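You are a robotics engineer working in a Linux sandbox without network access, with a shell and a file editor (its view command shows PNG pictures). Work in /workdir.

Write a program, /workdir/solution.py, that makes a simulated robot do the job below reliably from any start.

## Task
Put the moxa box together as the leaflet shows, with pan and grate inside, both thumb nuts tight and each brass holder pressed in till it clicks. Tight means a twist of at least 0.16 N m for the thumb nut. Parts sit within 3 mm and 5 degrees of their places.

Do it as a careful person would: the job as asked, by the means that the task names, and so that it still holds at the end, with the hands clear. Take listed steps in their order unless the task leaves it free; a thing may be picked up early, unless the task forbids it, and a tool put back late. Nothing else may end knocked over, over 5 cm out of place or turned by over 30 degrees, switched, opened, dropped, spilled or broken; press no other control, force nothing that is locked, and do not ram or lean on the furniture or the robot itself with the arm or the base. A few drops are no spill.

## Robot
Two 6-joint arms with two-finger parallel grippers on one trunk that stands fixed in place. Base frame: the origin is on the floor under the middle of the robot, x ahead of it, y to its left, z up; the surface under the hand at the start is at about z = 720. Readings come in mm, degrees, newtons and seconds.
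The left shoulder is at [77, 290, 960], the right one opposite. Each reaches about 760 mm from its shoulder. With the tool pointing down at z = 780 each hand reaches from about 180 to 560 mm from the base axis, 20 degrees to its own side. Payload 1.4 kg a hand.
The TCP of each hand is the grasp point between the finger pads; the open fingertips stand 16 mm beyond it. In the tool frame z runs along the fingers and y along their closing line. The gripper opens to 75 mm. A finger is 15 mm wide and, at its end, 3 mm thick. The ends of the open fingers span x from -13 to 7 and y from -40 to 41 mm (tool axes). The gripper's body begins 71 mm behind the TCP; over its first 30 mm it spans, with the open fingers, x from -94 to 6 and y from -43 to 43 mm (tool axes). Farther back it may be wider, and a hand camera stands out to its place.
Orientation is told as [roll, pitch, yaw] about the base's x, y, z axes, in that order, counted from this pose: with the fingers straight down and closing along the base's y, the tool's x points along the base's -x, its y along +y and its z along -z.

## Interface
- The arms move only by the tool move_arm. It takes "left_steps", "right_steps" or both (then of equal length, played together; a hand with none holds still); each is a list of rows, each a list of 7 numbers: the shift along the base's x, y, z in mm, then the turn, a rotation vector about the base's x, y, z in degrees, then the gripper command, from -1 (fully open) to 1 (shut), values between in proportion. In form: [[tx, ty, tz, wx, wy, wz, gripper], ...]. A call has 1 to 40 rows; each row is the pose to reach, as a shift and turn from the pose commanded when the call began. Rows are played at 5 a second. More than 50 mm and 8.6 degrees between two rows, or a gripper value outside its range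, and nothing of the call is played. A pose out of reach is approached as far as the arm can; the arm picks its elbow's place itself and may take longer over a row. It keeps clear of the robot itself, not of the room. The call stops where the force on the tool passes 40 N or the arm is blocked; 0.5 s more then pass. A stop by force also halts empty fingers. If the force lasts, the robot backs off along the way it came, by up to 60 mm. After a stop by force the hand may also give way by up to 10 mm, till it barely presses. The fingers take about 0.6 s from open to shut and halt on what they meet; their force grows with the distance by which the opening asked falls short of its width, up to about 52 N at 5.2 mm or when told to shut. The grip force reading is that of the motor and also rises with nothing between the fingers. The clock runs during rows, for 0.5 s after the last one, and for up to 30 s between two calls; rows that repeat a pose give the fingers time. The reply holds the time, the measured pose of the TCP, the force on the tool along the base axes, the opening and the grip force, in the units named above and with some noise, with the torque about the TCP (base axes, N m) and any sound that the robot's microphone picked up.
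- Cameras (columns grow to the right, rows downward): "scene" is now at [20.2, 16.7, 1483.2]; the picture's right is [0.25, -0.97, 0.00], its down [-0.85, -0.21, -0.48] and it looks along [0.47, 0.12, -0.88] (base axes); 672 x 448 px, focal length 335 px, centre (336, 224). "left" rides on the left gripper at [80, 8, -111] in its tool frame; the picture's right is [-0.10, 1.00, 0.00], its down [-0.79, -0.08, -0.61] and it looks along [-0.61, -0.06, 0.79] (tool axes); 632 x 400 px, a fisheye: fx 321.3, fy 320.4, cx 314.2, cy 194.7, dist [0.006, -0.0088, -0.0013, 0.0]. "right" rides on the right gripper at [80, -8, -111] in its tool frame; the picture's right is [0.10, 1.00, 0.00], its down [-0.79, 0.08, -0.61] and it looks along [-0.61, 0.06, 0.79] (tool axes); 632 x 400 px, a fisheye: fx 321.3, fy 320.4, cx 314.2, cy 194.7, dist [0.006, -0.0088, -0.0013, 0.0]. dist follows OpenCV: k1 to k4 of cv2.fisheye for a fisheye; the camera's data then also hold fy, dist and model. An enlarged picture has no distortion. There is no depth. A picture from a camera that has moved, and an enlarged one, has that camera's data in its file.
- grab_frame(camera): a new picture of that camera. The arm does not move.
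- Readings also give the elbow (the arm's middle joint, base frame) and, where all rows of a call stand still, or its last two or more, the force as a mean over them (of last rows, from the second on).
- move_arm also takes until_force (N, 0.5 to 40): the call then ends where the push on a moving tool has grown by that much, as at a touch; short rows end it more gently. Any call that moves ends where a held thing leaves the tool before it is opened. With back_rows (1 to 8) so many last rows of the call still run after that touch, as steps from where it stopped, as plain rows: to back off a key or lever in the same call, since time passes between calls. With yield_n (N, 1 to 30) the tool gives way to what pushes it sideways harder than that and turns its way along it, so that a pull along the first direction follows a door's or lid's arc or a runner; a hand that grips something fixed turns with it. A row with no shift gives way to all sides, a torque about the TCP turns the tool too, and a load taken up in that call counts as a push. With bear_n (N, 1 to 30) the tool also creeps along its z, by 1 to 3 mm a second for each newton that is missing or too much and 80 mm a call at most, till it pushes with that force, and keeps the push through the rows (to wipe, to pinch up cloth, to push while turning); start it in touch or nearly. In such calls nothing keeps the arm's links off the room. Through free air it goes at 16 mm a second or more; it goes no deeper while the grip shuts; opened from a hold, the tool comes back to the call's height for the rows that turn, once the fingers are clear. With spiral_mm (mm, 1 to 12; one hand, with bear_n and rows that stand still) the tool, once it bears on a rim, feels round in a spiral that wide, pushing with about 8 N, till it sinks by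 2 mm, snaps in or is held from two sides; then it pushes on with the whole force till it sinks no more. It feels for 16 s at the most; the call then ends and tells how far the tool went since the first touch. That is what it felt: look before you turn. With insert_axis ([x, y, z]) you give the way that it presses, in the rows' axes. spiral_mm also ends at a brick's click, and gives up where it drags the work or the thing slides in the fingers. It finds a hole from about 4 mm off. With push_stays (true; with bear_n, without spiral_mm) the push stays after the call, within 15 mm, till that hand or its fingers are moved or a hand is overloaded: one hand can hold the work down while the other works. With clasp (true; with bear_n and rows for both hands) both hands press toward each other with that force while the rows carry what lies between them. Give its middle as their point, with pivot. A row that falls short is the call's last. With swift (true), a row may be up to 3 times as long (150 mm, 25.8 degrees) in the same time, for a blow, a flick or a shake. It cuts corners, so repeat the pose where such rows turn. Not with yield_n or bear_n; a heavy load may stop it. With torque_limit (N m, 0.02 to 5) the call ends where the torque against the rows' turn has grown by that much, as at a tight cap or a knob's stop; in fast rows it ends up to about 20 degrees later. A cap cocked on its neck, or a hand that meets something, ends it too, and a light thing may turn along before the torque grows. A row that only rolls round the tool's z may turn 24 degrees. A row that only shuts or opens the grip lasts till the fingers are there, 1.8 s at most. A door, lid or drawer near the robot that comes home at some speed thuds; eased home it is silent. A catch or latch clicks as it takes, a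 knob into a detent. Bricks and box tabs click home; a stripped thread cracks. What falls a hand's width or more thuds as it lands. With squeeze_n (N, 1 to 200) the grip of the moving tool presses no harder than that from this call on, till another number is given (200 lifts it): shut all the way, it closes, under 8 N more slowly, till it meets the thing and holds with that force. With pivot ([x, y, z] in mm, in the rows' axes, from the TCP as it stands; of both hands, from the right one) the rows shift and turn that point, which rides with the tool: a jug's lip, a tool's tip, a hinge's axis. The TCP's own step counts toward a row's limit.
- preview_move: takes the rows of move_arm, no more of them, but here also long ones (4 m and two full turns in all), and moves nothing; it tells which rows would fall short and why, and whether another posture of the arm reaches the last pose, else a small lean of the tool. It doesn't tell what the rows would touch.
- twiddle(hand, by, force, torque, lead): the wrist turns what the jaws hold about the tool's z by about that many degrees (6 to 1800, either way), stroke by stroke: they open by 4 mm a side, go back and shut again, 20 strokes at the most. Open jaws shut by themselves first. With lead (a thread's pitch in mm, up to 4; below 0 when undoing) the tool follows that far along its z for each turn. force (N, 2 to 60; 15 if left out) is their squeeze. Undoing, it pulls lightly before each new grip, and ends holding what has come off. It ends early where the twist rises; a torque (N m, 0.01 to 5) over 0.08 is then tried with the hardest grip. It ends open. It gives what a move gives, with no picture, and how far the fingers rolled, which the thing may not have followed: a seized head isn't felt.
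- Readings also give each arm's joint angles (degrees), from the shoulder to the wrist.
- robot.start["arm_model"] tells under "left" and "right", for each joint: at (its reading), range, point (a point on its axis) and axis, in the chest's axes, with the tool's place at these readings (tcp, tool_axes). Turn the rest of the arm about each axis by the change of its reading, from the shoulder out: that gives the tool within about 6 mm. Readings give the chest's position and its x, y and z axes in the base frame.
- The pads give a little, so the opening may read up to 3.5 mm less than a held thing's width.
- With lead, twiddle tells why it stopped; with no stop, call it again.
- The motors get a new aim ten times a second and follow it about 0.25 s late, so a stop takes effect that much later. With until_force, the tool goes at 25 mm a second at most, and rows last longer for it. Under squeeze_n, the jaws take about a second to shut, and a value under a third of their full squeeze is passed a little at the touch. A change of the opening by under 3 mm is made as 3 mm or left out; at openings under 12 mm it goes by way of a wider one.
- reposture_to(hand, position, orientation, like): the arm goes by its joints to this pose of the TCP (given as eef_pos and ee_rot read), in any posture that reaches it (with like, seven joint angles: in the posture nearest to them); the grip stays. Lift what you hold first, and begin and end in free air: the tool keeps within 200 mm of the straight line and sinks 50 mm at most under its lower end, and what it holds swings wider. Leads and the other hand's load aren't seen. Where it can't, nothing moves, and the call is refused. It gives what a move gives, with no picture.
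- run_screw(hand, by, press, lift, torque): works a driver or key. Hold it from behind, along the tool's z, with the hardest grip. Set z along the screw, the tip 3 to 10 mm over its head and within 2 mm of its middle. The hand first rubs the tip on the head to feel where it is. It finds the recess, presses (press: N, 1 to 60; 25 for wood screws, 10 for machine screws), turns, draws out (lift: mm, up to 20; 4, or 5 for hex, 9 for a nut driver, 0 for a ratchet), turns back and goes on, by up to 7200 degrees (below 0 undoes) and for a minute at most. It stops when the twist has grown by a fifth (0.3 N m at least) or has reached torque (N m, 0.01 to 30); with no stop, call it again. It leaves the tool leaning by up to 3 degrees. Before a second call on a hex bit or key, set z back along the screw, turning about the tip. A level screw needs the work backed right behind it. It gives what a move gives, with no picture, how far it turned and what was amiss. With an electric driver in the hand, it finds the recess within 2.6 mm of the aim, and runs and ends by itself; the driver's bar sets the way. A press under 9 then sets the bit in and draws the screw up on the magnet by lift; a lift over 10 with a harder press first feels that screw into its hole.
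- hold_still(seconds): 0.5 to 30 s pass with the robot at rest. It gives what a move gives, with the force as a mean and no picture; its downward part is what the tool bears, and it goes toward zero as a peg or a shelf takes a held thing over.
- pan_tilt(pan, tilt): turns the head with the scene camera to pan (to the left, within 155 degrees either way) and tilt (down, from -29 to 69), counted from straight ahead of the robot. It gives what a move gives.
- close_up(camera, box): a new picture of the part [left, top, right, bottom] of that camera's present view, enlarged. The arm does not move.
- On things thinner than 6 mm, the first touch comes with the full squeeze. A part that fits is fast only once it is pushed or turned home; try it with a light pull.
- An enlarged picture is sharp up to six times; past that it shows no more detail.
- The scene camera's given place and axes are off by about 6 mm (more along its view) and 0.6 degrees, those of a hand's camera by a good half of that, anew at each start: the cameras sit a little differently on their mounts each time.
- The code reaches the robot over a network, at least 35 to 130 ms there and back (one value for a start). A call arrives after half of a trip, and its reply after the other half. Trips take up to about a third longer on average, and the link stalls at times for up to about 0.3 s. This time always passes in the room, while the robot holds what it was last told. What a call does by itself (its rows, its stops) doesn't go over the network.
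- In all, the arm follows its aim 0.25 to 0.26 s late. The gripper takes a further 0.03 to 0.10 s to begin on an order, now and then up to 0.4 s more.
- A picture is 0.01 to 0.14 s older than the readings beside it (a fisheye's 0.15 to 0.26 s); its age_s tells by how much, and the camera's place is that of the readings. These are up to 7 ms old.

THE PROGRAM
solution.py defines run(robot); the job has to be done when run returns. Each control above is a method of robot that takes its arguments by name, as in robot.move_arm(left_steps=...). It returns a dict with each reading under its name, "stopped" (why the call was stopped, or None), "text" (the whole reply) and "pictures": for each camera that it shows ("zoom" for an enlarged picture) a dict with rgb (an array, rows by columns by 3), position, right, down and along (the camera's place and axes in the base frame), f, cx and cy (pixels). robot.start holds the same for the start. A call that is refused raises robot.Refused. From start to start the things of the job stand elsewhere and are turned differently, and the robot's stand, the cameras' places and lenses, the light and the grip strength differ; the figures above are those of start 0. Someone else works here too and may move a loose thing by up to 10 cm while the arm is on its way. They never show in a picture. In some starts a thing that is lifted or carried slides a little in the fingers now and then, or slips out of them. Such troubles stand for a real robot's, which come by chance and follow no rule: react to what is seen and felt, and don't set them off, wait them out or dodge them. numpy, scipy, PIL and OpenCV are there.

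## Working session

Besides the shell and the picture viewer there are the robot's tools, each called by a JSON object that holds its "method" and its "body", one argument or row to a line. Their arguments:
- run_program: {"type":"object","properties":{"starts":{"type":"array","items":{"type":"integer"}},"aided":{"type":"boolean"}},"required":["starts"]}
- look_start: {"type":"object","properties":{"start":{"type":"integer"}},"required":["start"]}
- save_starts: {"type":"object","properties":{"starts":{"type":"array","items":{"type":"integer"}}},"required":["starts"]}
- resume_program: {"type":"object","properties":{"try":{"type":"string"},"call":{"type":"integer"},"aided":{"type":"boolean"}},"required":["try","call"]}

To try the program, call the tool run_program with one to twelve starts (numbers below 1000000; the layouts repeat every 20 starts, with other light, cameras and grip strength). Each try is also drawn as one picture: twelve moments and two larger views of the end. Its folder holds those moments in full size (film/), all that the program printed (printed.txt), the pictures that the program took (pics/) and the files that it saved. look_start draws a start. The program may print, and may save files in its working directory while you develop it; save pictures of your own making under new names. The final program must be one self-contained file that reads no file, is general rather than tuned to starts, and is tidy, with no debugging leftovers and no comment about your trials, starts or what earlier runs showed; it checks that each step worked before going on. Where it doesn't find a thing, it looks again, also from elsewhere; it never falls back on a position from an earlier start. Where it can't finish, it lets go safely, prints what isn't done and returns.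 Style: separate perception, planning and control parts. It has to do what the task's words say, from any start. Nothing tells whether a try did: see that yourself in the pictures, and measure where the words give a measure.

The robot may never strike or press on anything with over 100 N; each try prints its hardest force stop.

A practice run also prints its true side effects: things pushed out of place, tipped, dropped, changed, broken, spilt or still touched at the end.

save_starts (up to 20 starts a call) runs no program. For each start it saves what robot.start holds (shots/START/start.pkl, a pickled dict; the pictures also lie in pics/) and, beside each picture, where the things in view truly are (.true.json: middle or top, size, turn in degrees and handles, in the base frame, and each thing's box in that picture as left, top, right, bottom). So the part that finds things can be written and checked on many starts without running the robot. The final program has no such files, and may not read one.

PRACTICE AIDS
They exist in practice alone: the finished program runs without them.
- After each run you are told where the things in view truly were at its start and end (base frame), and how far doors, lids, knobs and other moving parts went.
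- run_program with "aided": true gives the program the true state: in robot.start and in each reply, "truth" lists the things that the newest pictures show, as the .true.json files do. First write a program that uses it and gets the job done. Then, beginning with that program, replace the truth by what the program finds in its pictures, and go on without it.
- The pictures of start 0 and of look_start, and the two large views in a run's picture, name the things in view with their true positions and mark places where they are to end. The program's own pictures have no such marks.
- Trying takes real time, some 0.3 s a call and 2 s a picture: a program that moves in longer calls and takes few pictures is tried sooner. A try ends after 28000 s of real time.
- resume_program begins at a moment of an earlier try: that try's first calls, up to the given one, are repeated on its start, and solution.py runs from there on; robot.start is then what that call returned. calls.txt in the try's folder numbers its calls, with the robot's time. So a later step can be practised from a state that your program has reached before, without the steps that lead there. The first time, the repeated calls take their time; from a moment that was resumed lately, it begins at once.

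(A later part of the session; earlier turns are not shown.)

```bash
cd /workdir && cat solution.py && ls && wc -l src/*.py && ls runs
```

```text
import sys; sys.path.insert(0,'/workdir/dev')
import harness as H
def run(robot): H.whole(robot,'023_start16/ck_433_6.pkl')
dev
pics
runs
shots
solution.py
src
start0
tools
v
    15 src/00_head.py
   344 src/10_geometry.py
   161 src/20_kit.py
   113 src/25_robot.py
   223 src/30_fit.py
   174 src/35_calibration.py
   241 src/40_survey.py
    49 src/45_inspect.py
   384 src/50_planning.py
   173 src/60_control.py
   227 src/65_skills.py
   225 src/70_job.py
  2329 total
002_start1
003_start0
004_start0
005_start0
006_start0
007_start1
007_start26
007_start5
008_start5
008_start7
009_start0
009_start1
009_start11
009_start12
009_start13
009_start14
009_start17
009_start18
009_start2
009_start3
009_start4
009_start6
010_start1
011_start1
012_start1
013_start1
014_start1
014_start4
015_start1
015_start4
016_start1
016_start16
017_start1
018_start1
019_start1
020_start1
021_start1
022_start1
023_start0
023_start1
023_start16
023_start4
024_start16
```

```bash
cd /workdir && cat runs/024_start16/printed.txt | cut -c1-220 | tail -150
```

```text
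[438 t974] survey 6 []
[438 t974] PLAN l holder [ 339. -211.] t0 g0.3 pick az-53 ln30 c0.0+0.2 -> seat az0 ln30 c0.0+1.0 bend86
[440 t984] pose True rest [0.2 0.4 0.4] [ 0.04  0.   -0.03]
[441 t984] find brass holder OK m0.83 n139 moved [-0.  0.  0.] [ 0. -0. -0.] err[-0.4 -0.4  0.5] tilt 0.1/0 yaw -90.3/-35.0
[442 t988] settle [ 0.4 -0.1  0.9] [ 0.1  0.1 -0. ] lag [ 0.1  0.3  0.1 -0.2 -0.2 -0.1]
[448 t1000] pose True rest [ 0.7 -1.4  0.5] [-0.01  0.38 -0.14]
[448 t1000] held brass holder OK m0.82 n46 moved [ 0.1 -0.1  0.3] [ 0.4 -0.1  0. ] err[ 2.3 -0.7  0.6] tilt 0.4/1 yaw -37.6/21.0
[449 t1000] held brass holder OK m0.92 n119 moved [-0.7  0.1  0.6] [ 0.1 -0.4 -0. ] err[ 1.7 -0.5  1.2] tilt 0.8/1 yaw -37.7/21.0
[452 t1010] settle [-1.3  0.4 -1.1] [0.3 0.1 0.1] lag [ 0.1  0.4  0.3 -0.2 -0.  -0.1]
[455 t1015] lower short 0.5 [-0.6 -0.2]
[457 t1021] press True 27.6
[461 t1026] pose True rest [ 0.4 -1.6  0.4] [ 0.05  0.44 -0.16]
[462 t1026] seated brass holder OK m0.78 n118 moved [-1.1  0.7  1. ] [-0.   0.3  0. ] err[ 1.4 -0.2  1. ] tilt 0.3/0 yaw -89.9/22.0
[463 t1031] FILLED brass holder
[463 t1031] CHECKPOINT 7
[468 t1031] survey 5 []
[468 t1031] PLAN r holder [ 561. -192.] t0 g0.3 pick az61 ln50 c0.2+0.2 -> seat az45 ln50 c0.0+1.0 bend48
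[470 t1037] pose True rest [-0.1 -0.2 -0.2] [ 0.05  0.21 -0.07]
[471 t1037] find brass holder OK m0.86 n149 moved [-0. -0.  0.] [ 0.  0. -0.] err[0.3 0.  0.4] tilt 0.0/0 yaw -90.3/43.0
[473 t1044] settle [-0.4 -0.3 -0.1] [ 0.1  0.3 -0.2] lag [ 0.1  0.2  0.3 -0.1 -0.1 -0.1]
[478 t1055] pose True rest [ 0.2 -0.8  0.8] [-0.16  0.26  0.25]
[478 t1055] held brass holder OK m0.74 n47 moved [1.  1.  0.3] [-0.2  0.7 -0.3] err[ 2.  -1.2  0.7] tilt 0.3/0 yaw -105.6/21.0
[479 t1055] held brass holder OK m0.69 n145 moved [ 0.6  0.9 -0.6] [-2.3  2.1  0.2] err[ 2.6 -0.3  0.1] tilt 3.4/0 yaw -105.4/21.0
[482 t1065] settle [-0.7 -0.5  0.4] [-0.1  0.1  0.2] lag [ 0.1  0.   0.7  0.2  0.  -0.1]
[485 t1069] lower short 0.8 [-0.6 -2.4]
[487 t1079] press True 27.6
[491 t1084] pose True rest [ 0.4 -1.2  0.6] [-0.2   0.24  0.04]
[492 t1084] seated brass holder OK m0.73 n104 moved [-2.3 -0.6  1.3] [-0.   0.2 -0. ] err[ 0.4 -1.6  1.3] tilt 0.2/0 yaw -89.9/21.0
[493 t1090] FILLED brass holder
[493 t1090] CHECKPOINT 8
[498 t1090] survey 4 []
[498 t1090] PLAN l  stick [470. -11.] t0 g0.1 pick az-27 ln30 c0.0+0.3 -> seat az-15 ln30 c0.0+0.5 bend50
[500 t1097] pose True rest [0.6 0.3 0.4] [ 0.18  0.04 -0.1 ]
[501 t1097] find moxa stick OK m0.82 n207 moved [-0.   0.3  1.2] [-0.1 -0.3  0. ] err[-0.4  0.2  1.4] tilt 0.5/0 yaw -90.0/-90.0
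[502 t1100] settle [-0.5  0.3 -1.4] [ 0.   0.2 -0.1] lag [ 0.1  0.3  0.1 -0.2 -0.2 -0.1]
[507 t1111] pose True rest [-0.  -0.5  0.2] [ 0.06 -0.23 -0.31]
[507 t1111] held moxa stick OK m0.80 n83 moved [ 0.7 -0.1  0.8] [ 0.7  1.1 -0.6] err[ 0.9 -0.7  1.6] tilt 1.9/2 yaw -78.5/-78.0
[508 t1111] held moxa stick OK m0.81 n165 moved [-0.4  0.3  0.5] [-0.1 -0.4 -0. ] err[ 0.5 -0.4  2. ] tilt 1.5/2 yaw -78.5/-78.0
[511 t1122] settle [ 0.7 -0.5  1.5] [ 0.1 -0.3 -0. ] lag [ 0.1  0.2  0.1 -0.3 -0.1  0. ]
[514 t1127] lower short -0.8 [-0.1 -0.5]
[518 t1132] pose True rest [-0.1 -0.9  0.3] [ 0.06 -0.13 -0.41]
[519 t1132] seated moxa stick OK m0.83 n165 moved [-2.3  0.5  0.2] [ 0.1 -0.2  0. ] err[ 0.3 -0.3  1.2] tilt 0.3/0 yaw -89.9/-78.0
[520 t1137] FILLED moxa stick
[520 t1137] CHECKPOINT 9
[525 t1137] survey 3 []
[525 t1137] PLAN l  stick [471. -74.] t0 g0.0 pick az-47 ln25 c0.0+0.3 -> seat az0 ln25 c0.0+0.5 bend46
[527 t1144] pose True rest [ 0.2 -0.   0.3] [-0.09 -0.09 -0.25]
[528 t1144] find moxa stick OK m0.78 n195 moved [0.1 0.6 1. ] [-0.4 -0.2  0. ] err[-0.3  0.5  1.2] tilt 0.6/0 yaw -90.0/-90.0
[529 t1148] settle [ 0.2 -0.7 -0.1] [-0.1  0.   0.1] lag [ 0.1  0.3  0.1 -0.2 -0.2 -0.1]
[534 t1161] pose True rest [ 1.9 -0.6  1.2] [-0.02  0.72 -0.01]
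[534 t1161] held moxa stick OK m0.85 n78 moved [ 1.7 -0.1  1.4] [ 0.1 -0.1 -0.6] err[ 3.3 -0.9  0.5] tilt 0.5/1 yaw -43.4/-43.0
[535 t1161] held moxa stick OK m0.87 n156 moved [-0.3  0.2  0.5] [ 0.  -0.4 -0. ] err[ 3.  -0.8  1. ] tilt 0.1/1 yaw -43.4/-43.0
[536 t1164] settle [ 0.1  0.3 -0.5] [-0.   0.1  0.1] lag [ 0.1  0.3  0.1 -0.2 -0.2 -0.1]
[539 t1170] lower short -0.3 [-0.5 -0.6]
[543 t1175] pose True rest [ 2.5 -1.2  1. ] [ 0.06  1.01 -0.01]
[544 t1175] seated moxa stick OK m0.85 n166 moved [-0.   0.3  0.5] [0.2 1.4 0. ] err[ 1.4 -0.6  1.5] tilt 1.4/0 yaw -89.9/-43.0
[545 t1180] FILLED moxa stick
[545 t1180] CHECKPOINT 10
[550 t1180] survey 2 []
[550 t1180] PLAN l  stick [ 471. -137.] t0 g0.1 pick az-38 ln35 c0.0+0.3 -> seat az0 ln35 c0.0+0.5 bend89
[552 t1188] pose True rest [0.1 0.8 0.6] [ 0.11  0.04 -0.04]
[553 t1188] find moxa stick OK m0.82 n207 moved [-0.3  0.7  1.2] [-0.5 -0.3  0. ] err[-0.6  0.6  1.4] tilt 0.7/0 yaw -90.0/-90.0
[556 t1198] settle [-0.5 -1.1  2.5] [-0.  -0.   0.1] lag [ 0.1  0.4 -0.2  0.1 -0.2 -0.2]
[562 t1211] pose True rest [ 0.8 -1.   0.7] [ 0.01  0.4  -0.09]
[562 t1211] held moxa stick OK m0.85 n76 moved [-1.   0.5  7. ] [-0.4 -3.8 -2.8] err[-1.7 -0.3  2.6] tilt 3.6/1 yaw -54.8/-51.0
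[562 t1211] held moxa stick OK m0.85 n76 moved [-0.1  0.   0.1] [-0.1 -0.1 -0. ] err[-1.8 -0.3  2.6] tilt 3.7/1 yaw -54.8/-51.0
[563 t1214] settle [-0.1 -0.3 -0.8] [-0.1  0.3  0.2] lag [ 0.1  0.3  0.1 -0.2 -0.2 -0.1]
[566 t1220] lower short 1.4 [ 0.7 -1.1]
[570 t1225] pose True rest [ 0.7 -1.1  0.4] [-0.02  0.41 -0.08]
[571 t1225] seated moxa stick OK m0.83 n169 moved [-1.9  0.7  0.5] [-0.   0.5  0. ] err[ 0.6 -0.3  1.5] tilt 0.5/0 yaw -89.9/-51.0
[572 t1229] FILLED moxa stick
[572 t1229] CHECKPOINT 11
[577 t1229] survey 1 []
[577 t1229] PLAN l  stick [ 471. -200.] t0 g0.2 pick az-48 ln45 c0.0+0.3 -> seat az-15 ln45 c0.0+0.5 bend97
[579 t1238] pose False rest [ 0.2 -0.3  0.1] [-0.01  0.1  -0.02]
[580 t1238] find moxa stick OK m0.77 n175 moved [-0.4 -0.7  1. ] [-0.3  0.2  0. ] err[-0.7 -0.9  1.2] tilt 0.3/0 yaw -90.0/-90.0
[581 t1241] settle [ 0.4 -0.9  0.7] [ 0.1 -0.1 -0. ] lag [ 0.1  0.3  0.1 -0.2 -0.2 -0.1]
[587 t1254] pose True rest [-0.8 -1.1 -0.2] [ 0.14 -0.13 -0.3 ]
[587 t1254] held moxa stick OK m0.85 n65 moved [ 2.7 -0.8  5.7] [ 0.  -1.1 -0.1] err[ 0.7 -0.9  0.6] tilt 1.6/2 yaw -57.4/-57.0
[587 t1254] held moxa stick OK m0.82 n66 moved [ 0.3 -0.1 -0.1] [ 0.2  0.2 -0. ] err[ 0.9 -1.   0.5] tilt 1.4/2 yaw -57.4/-57.0
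[589 t1261] settle [0.2 0.1 0. ] [ 0.1  0.1 -0.1] lag [ 0.1  0.3  0.3 -0.5 -0.1 -0.1]
[592 t1266] lower short -1.5 [-0.5  0. ]
[596 t1272] pose True rest [-0.8 -0.9 -0.3] [ 0.15 -0.17 -0.26]
[597 t1272] seated moxa stick OK m0.88 n152 moved [-2.5  0.8 -0.4] [0.3 0.1 0. ] err[-0.9 -0.2  0.6] tilt 0.3/0 yaw -89.9/-57.0
[598 t1276] FILLED moxa stick
[598 t1276] CHECKPOINT 12
[600 t1276] still True moxa stick [594. 155. 836.] 0.87
[600 t1276] still True moxa stick [593. 235. 836.] 0.9
[600 t1276] still True moxa stick [527. 235. 836.] 0.9
[600 t1276] still True moxa stick [528. 155. 836.] 0.88
[600 t1276] LAST LOOK True
[600 t1276] RESULT [1, 1, 1, 1, 1, 1, 1, 1, 1, 1, 1, 1, 1]
                                                                                                                                                                                                                            
```

```bash
cd /workdir && cat src/00_head.py src/20_kit.py src/70_job.py
```

```text
"""Puts the moxa box together: pan, grate, lid, two thumb nuts, four brass holders, four sticks.

Lengths are in mm, forces in N and angles in radians, unless a name or comment says degrees.
The parts of this file, in order: geometry, the kit, perception, planning, control, the job.
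"""
import contextlib
import functools
import itertools
from dataclasses import dataclass, replace

import cv2
import numpy as np
from scipy.optimize import linprog
from scipy.spatial.transform import Rotation



# ======================================================================================
# The kit: what each thing looks like, and where it belongs
# ======================================================================================

# A finish is red, green, blue and gloss; a glossy face may look brighter or darker than its colour.
WOOD, BEECH, WALNUT = (240, 190, 108, 0), (232, 186, 132, 0), (115, 68, 48, 0)
GREEN, WHITE, BLACK, FLUTED = (148, 163, 135, 0), (232, 227, 216, 0), (60, 57, 57, 0), (34, 33, 33, 0)
PAPER, BAND, HERB = (255, 250, 228, 0), (50, 115, 70, 0), (160, 148, 95, 0)
STEEL, BRASS = (205, 201, 192, 0.7), (200, 146, 30, 0.45)

HOLES = [(33, -40), (33, 40), (-33, 40), (-33, -40)]        # for the holders, from the box's middle; far ones first
STUDS = [(0, -79), (0, 79)]
NUT_TRAVEL, PITCH = 6.0, 1.0                                # from where a nut's thread takes, down to the lid


def peg(diameter, low, high, finish, x=0.0, y=0.0):
    return Lathe([(diameter / 2, low, finish), (diameter / 2, high, finish), (0, high, None)], x, y)


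def plain(finish, *profile):
    return Lathe([(r, z, finish) for r, z in profile])


BOOTH = Shape("booth", Prism(Rect(1400, 1290), -30, 0, WHITE, sharp=False),
              *[Prism(Rect(1400, 20, 0, y), -30, 900, WHITE, sharp=False) for y in (-650, 650)])
BOARD = Shape("board", Prism(Rect(320, 860), 0, 14, GREEN))
CLEATS = Shape("cleats", *[Prism(Rect(10, 144, x, 0), 0, 8, BEECH) for x in (-69.5, 69.5)],
               *[Prism(Rect(92, 10, 0, y), 0, 8, BEECH) for y in (-95.5, 95.5)])
STAND = Shape("stand", Prism(Disc(37), 0, 18, BEECH, (Disc(21),)))
BOX = Shape("box", Prism(Rect(128, 180), 0, 8, WOOD, (Rect(76, 104),)),
            Prism(Rect(128, 180), 8, 28, WOOD, (Rect(92, 120),)),
            Prism(Rect(128, 180), 28, 60, WOOD, (Rect(108, 136),)),
            *[peg(6, 60, 82, STEEL, *xy) for xy in STUDS])
PAN = Shape("pan", Prism(Rect(90, 118), 0, 4, STEEL, (Rect(80, 108),)), Prism(Rect(80, 108), 0, 2, STEEL),
            peg(16, 2, 18, STEEL))
GRATE = Shape("grate", Prism(Rect(106, 134), 0, 4, BLACK), peg(16, 4, 18, BLACK))
LID = Shape("lid", Prism(Rect(128, 180), 0, 10, WOOD, (*[Disc(25.5, *xy) for xy in HOLES],
                                                       *[Disc(8, *xy) for xy in STUDS])), peg(22, 10, 36, WALNUT))
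NUT = Shape("thumb nut", Lathe([(0, 0, BLACK), (12.2, 0, FLUTED), (12.4, 15.7, FLUTED), (10.5, 18, BLACK),
                                (0, 18, None)]))
HOLDER = Shape("brass holder", plain(BRASS, (9.5, 0), (10.5, 0), (12, 2), (12, 18), (15.5, 18), (15.5, 31),
                                     (14.5, 32), (11.5, 32), (9.5, 27), (9.5, 0)))
STICK = Shape("moxa stick", Lathe([(0, 0, HERB), (8, 0, HERB), (9, 1.3, PAPER), (9, 15.3, BAND), (9, 20.5, PAPER),
                                   (9, 69.5, BAND), (9, 74.7, PAPER), (9, 88.7, HERB), (8, 90, HERB), (0, 90, None)]))

PLATES = (PAN, GRATE, LID)
COUNTS = {PAN: 1, GRATE: 1, LID: 1, NUT: 2, HOLDER: 4, STICK: 4}
WEIGHTS = {PAN: 0.5, GRATE: 0.9, LID: 1.5, NUT: 0.1, HOLDER: 0.7, STICK: 0.1}
SURE, CONFIRMED = 0.65, 2.0     # how well a part was seen: clearly from afar, and from close by


@dataclass(eq=False)
class Seat:
    """The place of one part: on the box, or on the part that fills another seat."""
    shape: Shape
    place: tuple
    depth: float                # how far over its place the part is when it first meets the seat
    host: "Seat" = None
    part: Body = None
    fast: bool = False          # whether a nut is tight, or a holder has clicked
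    turned: float = 0.0         # how far a nut has been run down

    @property
    def done(self):
        return bool(self.part) and (self.fast or self.shape not in (NUT, HOLDER))

    @property
    def proud(self):
        """How far over its place the part is while it is only set in."""
        rest = {NUT: NUT_TRAVEL - PITCH * self.turned / (2 * np.pi), HOLDER: 1.0}.get(self.shape, 0.0)
        return 0.0 if self.fast else max(rest, 0.0)

    @property
    def hover(self):
        """How far above its place the part is held for a look at both."""
        return self.depth + (42 if self.shape is PAN else 14)


class Scene:
    """The work board with what is fixed to it, the parts that are seated, and those that lie about."""

    def __init__(self, board_pose):
        self.pose = board_pose
        self.booth = Body(BOOTH, board_pose)
        self.board = Body(BOARD, board_pose)
        self.box = Body(BOX, board_pose @ pose(at=(80, 0, 14)))
        self.stands = [Body(STAND, board_pose @ pose(at=(-10, -205 - 63 * i, 14))) for i in range(4)]
        self.fixtures = [self.board, Body(CLEATS, self.box.pose), self.box, *self.stands]
        self.loose = {}             # each part, and how well it was seen
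        self.phantoms = []          # what passed for a part from afar, but not from close by
        lid = Seat(LID, (0, 0, 60), 22)
        holders = [Seat(HOLDER, (*xy, -8), 18, lid) for xy in HOLES]
        self.seats = [Seat(PAN, (0, 0, 8), 20), Seat(GRATE, (0, 0, 28), 32), lid,
                      *[Seat(NUT, (*xy, 70), 12) for xy in STUDS], *holders,
                      *[Seat(STICK, (0, 0, 5), 27, holder) for holder in holders]]

    @property
    def seated(self):
        return [seat.part for seat in self.seats if seat.part]

    def bodies(self, *but):
        return [b for b in (self.booth, *self.fixtures, *self.seated, *self.loose) if b not in but]

    def host(self, seat):
        return seat.host.part if seat.host else self.box

    def goal(self, seat, over=0.0):
        return Body(seat.shape, self.host(seat).pose @ pose(at=np.add(seat.place, UP * over)))

    def sits_in(self, seat, body):
        """Whether a body is where a part that was set into a seat would be."""
        goal = self.goal(seat, seat.proud)
        off = body.middle - goal.middle
        askew = body.shape in PLATES and abs(body.pose[:3, 0] @ goal.pose[:3, 1]) > np.sin(rad(5))
        upright = abs(body.axis[2]) if body.shape is STICK else body.axis[2]
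        return norm(off[:2]) < 5 and abs(off[2]) < 3.5 and upright > np.cos(rad(5)) and not askew

    def put(self, seat, seen=None):
        """Notes a part as being in a seat. A lid has some play there, so it stays where it was seen."""
        seat.part = self.goal(seat, seat.proud)
        if seen and seat.shape is LID:
            seat.part = seen.at(pose(rot_z(heading(seen.pose[:, 0])), (*seen.pose[:2, 3], seat.part.pose[2, 3])))

    def adopt(self, seat):
        """Lets a loose part that was clearly seen in an empty seat fill it; returns whether there was one."""
        for body, match in self.loose.items():
            if body.shape is seat.shape and match > SURE and self.sits_in(seat, body):
                del self.loose[body]
                self.put(seat, body)
                return True
        return False

    def all_found(self, shape):
        """Whether all parts of a kind are seated or were clearly seen."""
        return not self.missing(shape) and all(m > SURE for body, m in self.loose.items() if body.shape is shape)

    def missing(self, shape):
        return COUNTS[shape] - sum(body.shape is shape for body in self.bodies())

    def stand_of(self, body):
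        """The stand that a stick is in, or None."""
        return next((stand for stand in self.stands if body.distance(stand.middle) < 0), None)

    def note(self, body, match):
        """Adds a loose part, unless all of its kind are known, or its place is taken or has deceived before."""
        deceived = sum(b.shape is body.shape and norm(b.middle - body.middle) < 15 for b in self.phantoms)
        if self.missing(body.shape) and self.has_room(body) and deceived < (3 if match > SURE else 1):
            self.loose[body] = match
        return body in self.loose

    def has_room(self, body, *but):
        return all(other.distance(body.middle) > 2 and np.mean(other.distance(body.skin) < -3) < 0.25
                   for other in self.bodies(*but))

    def heights(self, points, *but):
        """The height of the topmost surface under or over each point."""
        eye = points.mean(0) + 1e5 * UP
        rays = unit(points - eye)
        return np.maximum(eye[2] + cast(self.bodies(*but), eye, rays)[0] * rays[:, 2], self.pose[2, 3])


# ======================================================================================
# The job
# ======================================================================================

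TRIES = 12                      # for each seat; a part that has to be turned over takes a few


class Job:
    """Fills the seats in the leaflet's order; after each step or mishap it looks, and plans anew."""

    def __init__(self, robot):
        self.robot = robot
        self.arms = [Arm(robot, side) for side in ("left", "right")]
        self.head = HeadCamera(robot, self.arms)
        self.scene = None
        self.amiss = False          # whether a mishap may have left a hand among the things

    def park(self):
        """Takes the hands out of the way."""
        for arm in self.arms:
            T = parking(self.scene.pose[1, 3] if self.scene else 120.0, arm.side)
            if norm(arm.tool[:3, 3] - T[:3, 3]) > 40:
                arm.travel(T, self.scene.bodies() if self.scene else [])
            arm.resume()

    def find_scene(self):
        """Finds the board with the head's camera."""
        self.park()
        for pan, tilt in ((9, 57), (9, 50), (20, 57), (-2, 57), (9, 64)):
            self.robot.pan_tilt(pan=pan, tilt=tilt)
            board = find_board(self.head.frame())
            if board is not None:
                self.scene = Scene(board)
                self.park()
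                self.robot.pan_tilt(pan=float(0.8 * deg(heading(board[:3, 3] - [0, 20, 0]))), tilt=57)
                if self.head.learn_pose(self.scene):
                    return
        self.scene = None
        raise Mishap("the work board doesn't show")

    def get_bearings(self):
        """Finds the things, and where the cameras and hands truly are."""
        self.find_scene()
        survey(self.scene, self.head)
        for arm in self.arms:
            side = arm.linkage.outward
            for y, azimuth, lean, opening in ((130, 40, 30, 45), (40, 10, 15, 23)):
                at = (410, self.scene.pose[1, 3] + side * y - 130 * (side < 0), 930)
                arm.travel(pose(aimed(rad(-side * azimuth), rad(lean)), at), self.scene.bodies(), opening)
                whole = arm.camera.frame()
                arm.camera.learn_mount(whole)
                arm.camera.learn_pose([arm.camera.placed(whole)], self.scene)
            self.park()

    def look_around(self, shape):
        """Looks for a part with the hands' cameras, also where the head can't see."""
        for arm in self.arms:
            for T in lookouts(self.scene, arm):
                arm.travel(T, self.scene.bodies(), OPEN)
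                whole = look(self.scene, arm)
                search(self.scene, arm.camera, whole, [whole])
                if any(part.shape is shape and match > SURE for part, match in self.scene.loose.items()):
                    return self.park()
            self.park()

    def fetch(self, seat):
        """Brings a part to a seat, or a step nearer to it."""
        scene, seat.turned = self.scene, 0.0
        survey(scene, self.head)
        if not any(part.shape is seat.shape and match > SURE for part, match in scene.loose.items()):
            self.look_around(seat.shape)
        if scene.adopt(seat):
            return
        way = next_transfer(scene, self.arms, seat)
        if not way:
            raise Mishap(f"no {seat.shape.name} is found where a hand can take it")
        with way.arm.trying(way.pick.tool):
            picked_at = take(scene, way)
        try:
            way.arm.rise(45)
            way.arm.check_grip()
            with way.arm.trying(way.drop.tool):
                self.insert(way) if way.seat else stage(scene, way)
        except Mishap:
            if way.arm.held:
                self.unload(way, picked_at)
            raise

    def unload(self, way, picked_at):
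        """After a mishap with a part in the hand: puts it back, or looks whether it has fallen into its seat."""
        scene, arm, seat = self.scene, way.arm, way.seat
        arm.run([arm.commanded] * 5)
        if arm.width > 5:
            arm.rise(40)
            set_down(scene, arm, picked_at)
        elif seat in scene.seats and norm((arm.tool - way.drop.tool)[:2, 3]) < 30:
            arm.rise(15)
            arm.open(way.pick.width)
            seen = look_at_seat(scene, arm, seat)
            if seen:
                scene.loose[seen] = CONFIRMED
                scene.adopt(seat)

    def insert(self, way):
        """Sets the held part into its seat, lets go and looks that it is there."""
        scene, arm, seat = self.scene, way.arm, way.seat
        arm.sounds = ""
        enter(scene, arm, seat, way.drop.tool)
        scene.put(seat)
        arm.held = None
        seat.fast = seat.shape is HOLDER and press(arm, seat.part.middle)
        let_go(arm, way.grip.handle.width, tips_clear(arm.tool, seat.part) + 25)
        if seat in scene.seats:
            self.check(arm, seat)

    def check(self, arm, seat):
        """Looks at a part in its seat; where it shows to be amiss, it counts as loose again."""
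        scene = self.scene
        seen = look_at_seat(scene, arm, seat)
        if seen and seat.shape is NUT and not (seat.fast and seat.turned > rad(1800)):
            over = seen.pose[2, 3] - scene.goal(seat).pose[2, 3]
            if abs(over - seat.proud) > 3:
                seat.fast, seat.turned = False, 2 * np.pi * max(NUT_TRAVEL - over, 0) / PITCH
        if seat.fast or seen and scene.sits_in(seat, seen):
            return scene.put(seat, seen)
        if seen:
            seat.part, scene.loose[seen] = None, CONFIRMED
            raise Mishap(f"the {seat.shape.name} doesn't sit right")
        self.park()
        if self.strayed(seat):
            raise Mishap(f"the {seat.shape.name} isn't in its seat")

    def strayed(self, seat):
        """Whether the part that was left in a seat shows elsewhere; the seat then counts as empty."""
        scene, part = self.scene, seat.part
        seat.part = None
        survey(scene, self.head)
        if not scene.adopt(seat) and not scene.all_found(seat.shape):
            seat.part = part
            scene.loose = {body: match for body, match in scene.loose.items() if match > SURE}
        return not seat.part

    def finish(self, seat):
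        """Tightens a nut, or presses a holder, that is in its seat."""
        scene = self.scene
        way, sweep = to_turn(scene, self.arms, seat) if seat.shape is NUT else (to_finish(scene, self.arms, seat), 0)
        if not way:
            raise Mishap(f"no hand can work on the {seat.shape.name}")
        arm = way.arm
        if any(other is not arm and other.tool[2, 3] < 980 for other in self.arms):
            self.park()
        hover(scene, way)
        if any(other.setbacks for other in self.arms):
            self.check(arm, seat)
            hover(scene, way)
        with arm.trying(way.pick.tool):
            close_in(scene, arm, way.pick.tool, tips_clear(way.pick.tool, seat.part))
            if seat.shape is NUT:
                tighten(way, sweep)
            else:
                arm.sounds = ""
                arm.shut(way.grip.handle.squeeze)
                if not press(arm, seat.part.middle):
                    raise Mishap("the brass holder doesn't click")
        seat.fast = True
        let_go(arm, way.grip.handle.width, tips_clear(arm.tool, seat.part) + 25)
        self.check(arm, seat)

    def withdraw(self):
        """After a mishap: lets go, and takes the hands up and away."""
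        for arm in self.arms:
            for _ in range(3):
                try:
                    if arm.tool[2, 3] < 980:
                        let_go(arm, arm.width if arm.opening < 1 else arm.opening - 2 * RELEASE_GAP, 55)
                    break
                except Mishap as mishap:
                    print(mishap)
        self.park()

    def fill(self, seat):
        """Works on a seat till it is done, or the tries are used up."""
        for _ in range(TRIES):
            try:
                if self.amiss:
                    self.withdraw()
                self.amiss = False
                if not seat.done:
                    self.finish(seat) if seat.part else self.fetch(seat)
                if seat.done or not seat.part:
                    self.park()
                if seat.done:
                    break
            except Mishap as mishap:
                print(mishap)
                self.amiss = True
        for arm in self.arms:
            arm.setbacks.clear()
        return seat.done

    def last_look(self):
        """Whether the sticks, which nothing holds fast, are all still in their holders."""
        whole = self.head.frame()
        views = [self.head.zoom(whole, np.vstack([part.skin for part in self.scene.seated]), 4)]
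        return not any([self.strayed(seat) for seat in self.scene.seats
                        if seat.shape is STICK and not still_there(self.scene, views, seat.part, 0.4)])

    def work(self):
        self.get_bearings()
        for _ in range(3):
            if not all(self.fill(seat) for seat in self.scene.seats) or self.last_look():
                break


def run(robot):
    job = Job(robot)
    try:
        job.work()
        job.withdraw()
    except Mishap as mishap:
        print(mishap)
    left = [seat.shape.name for seat in job.scene.seats if not seat.done] if job.scene else ["everything"]
    print("Not done: " + ", ".join(left) if left else "The moxa box is put together.")
```

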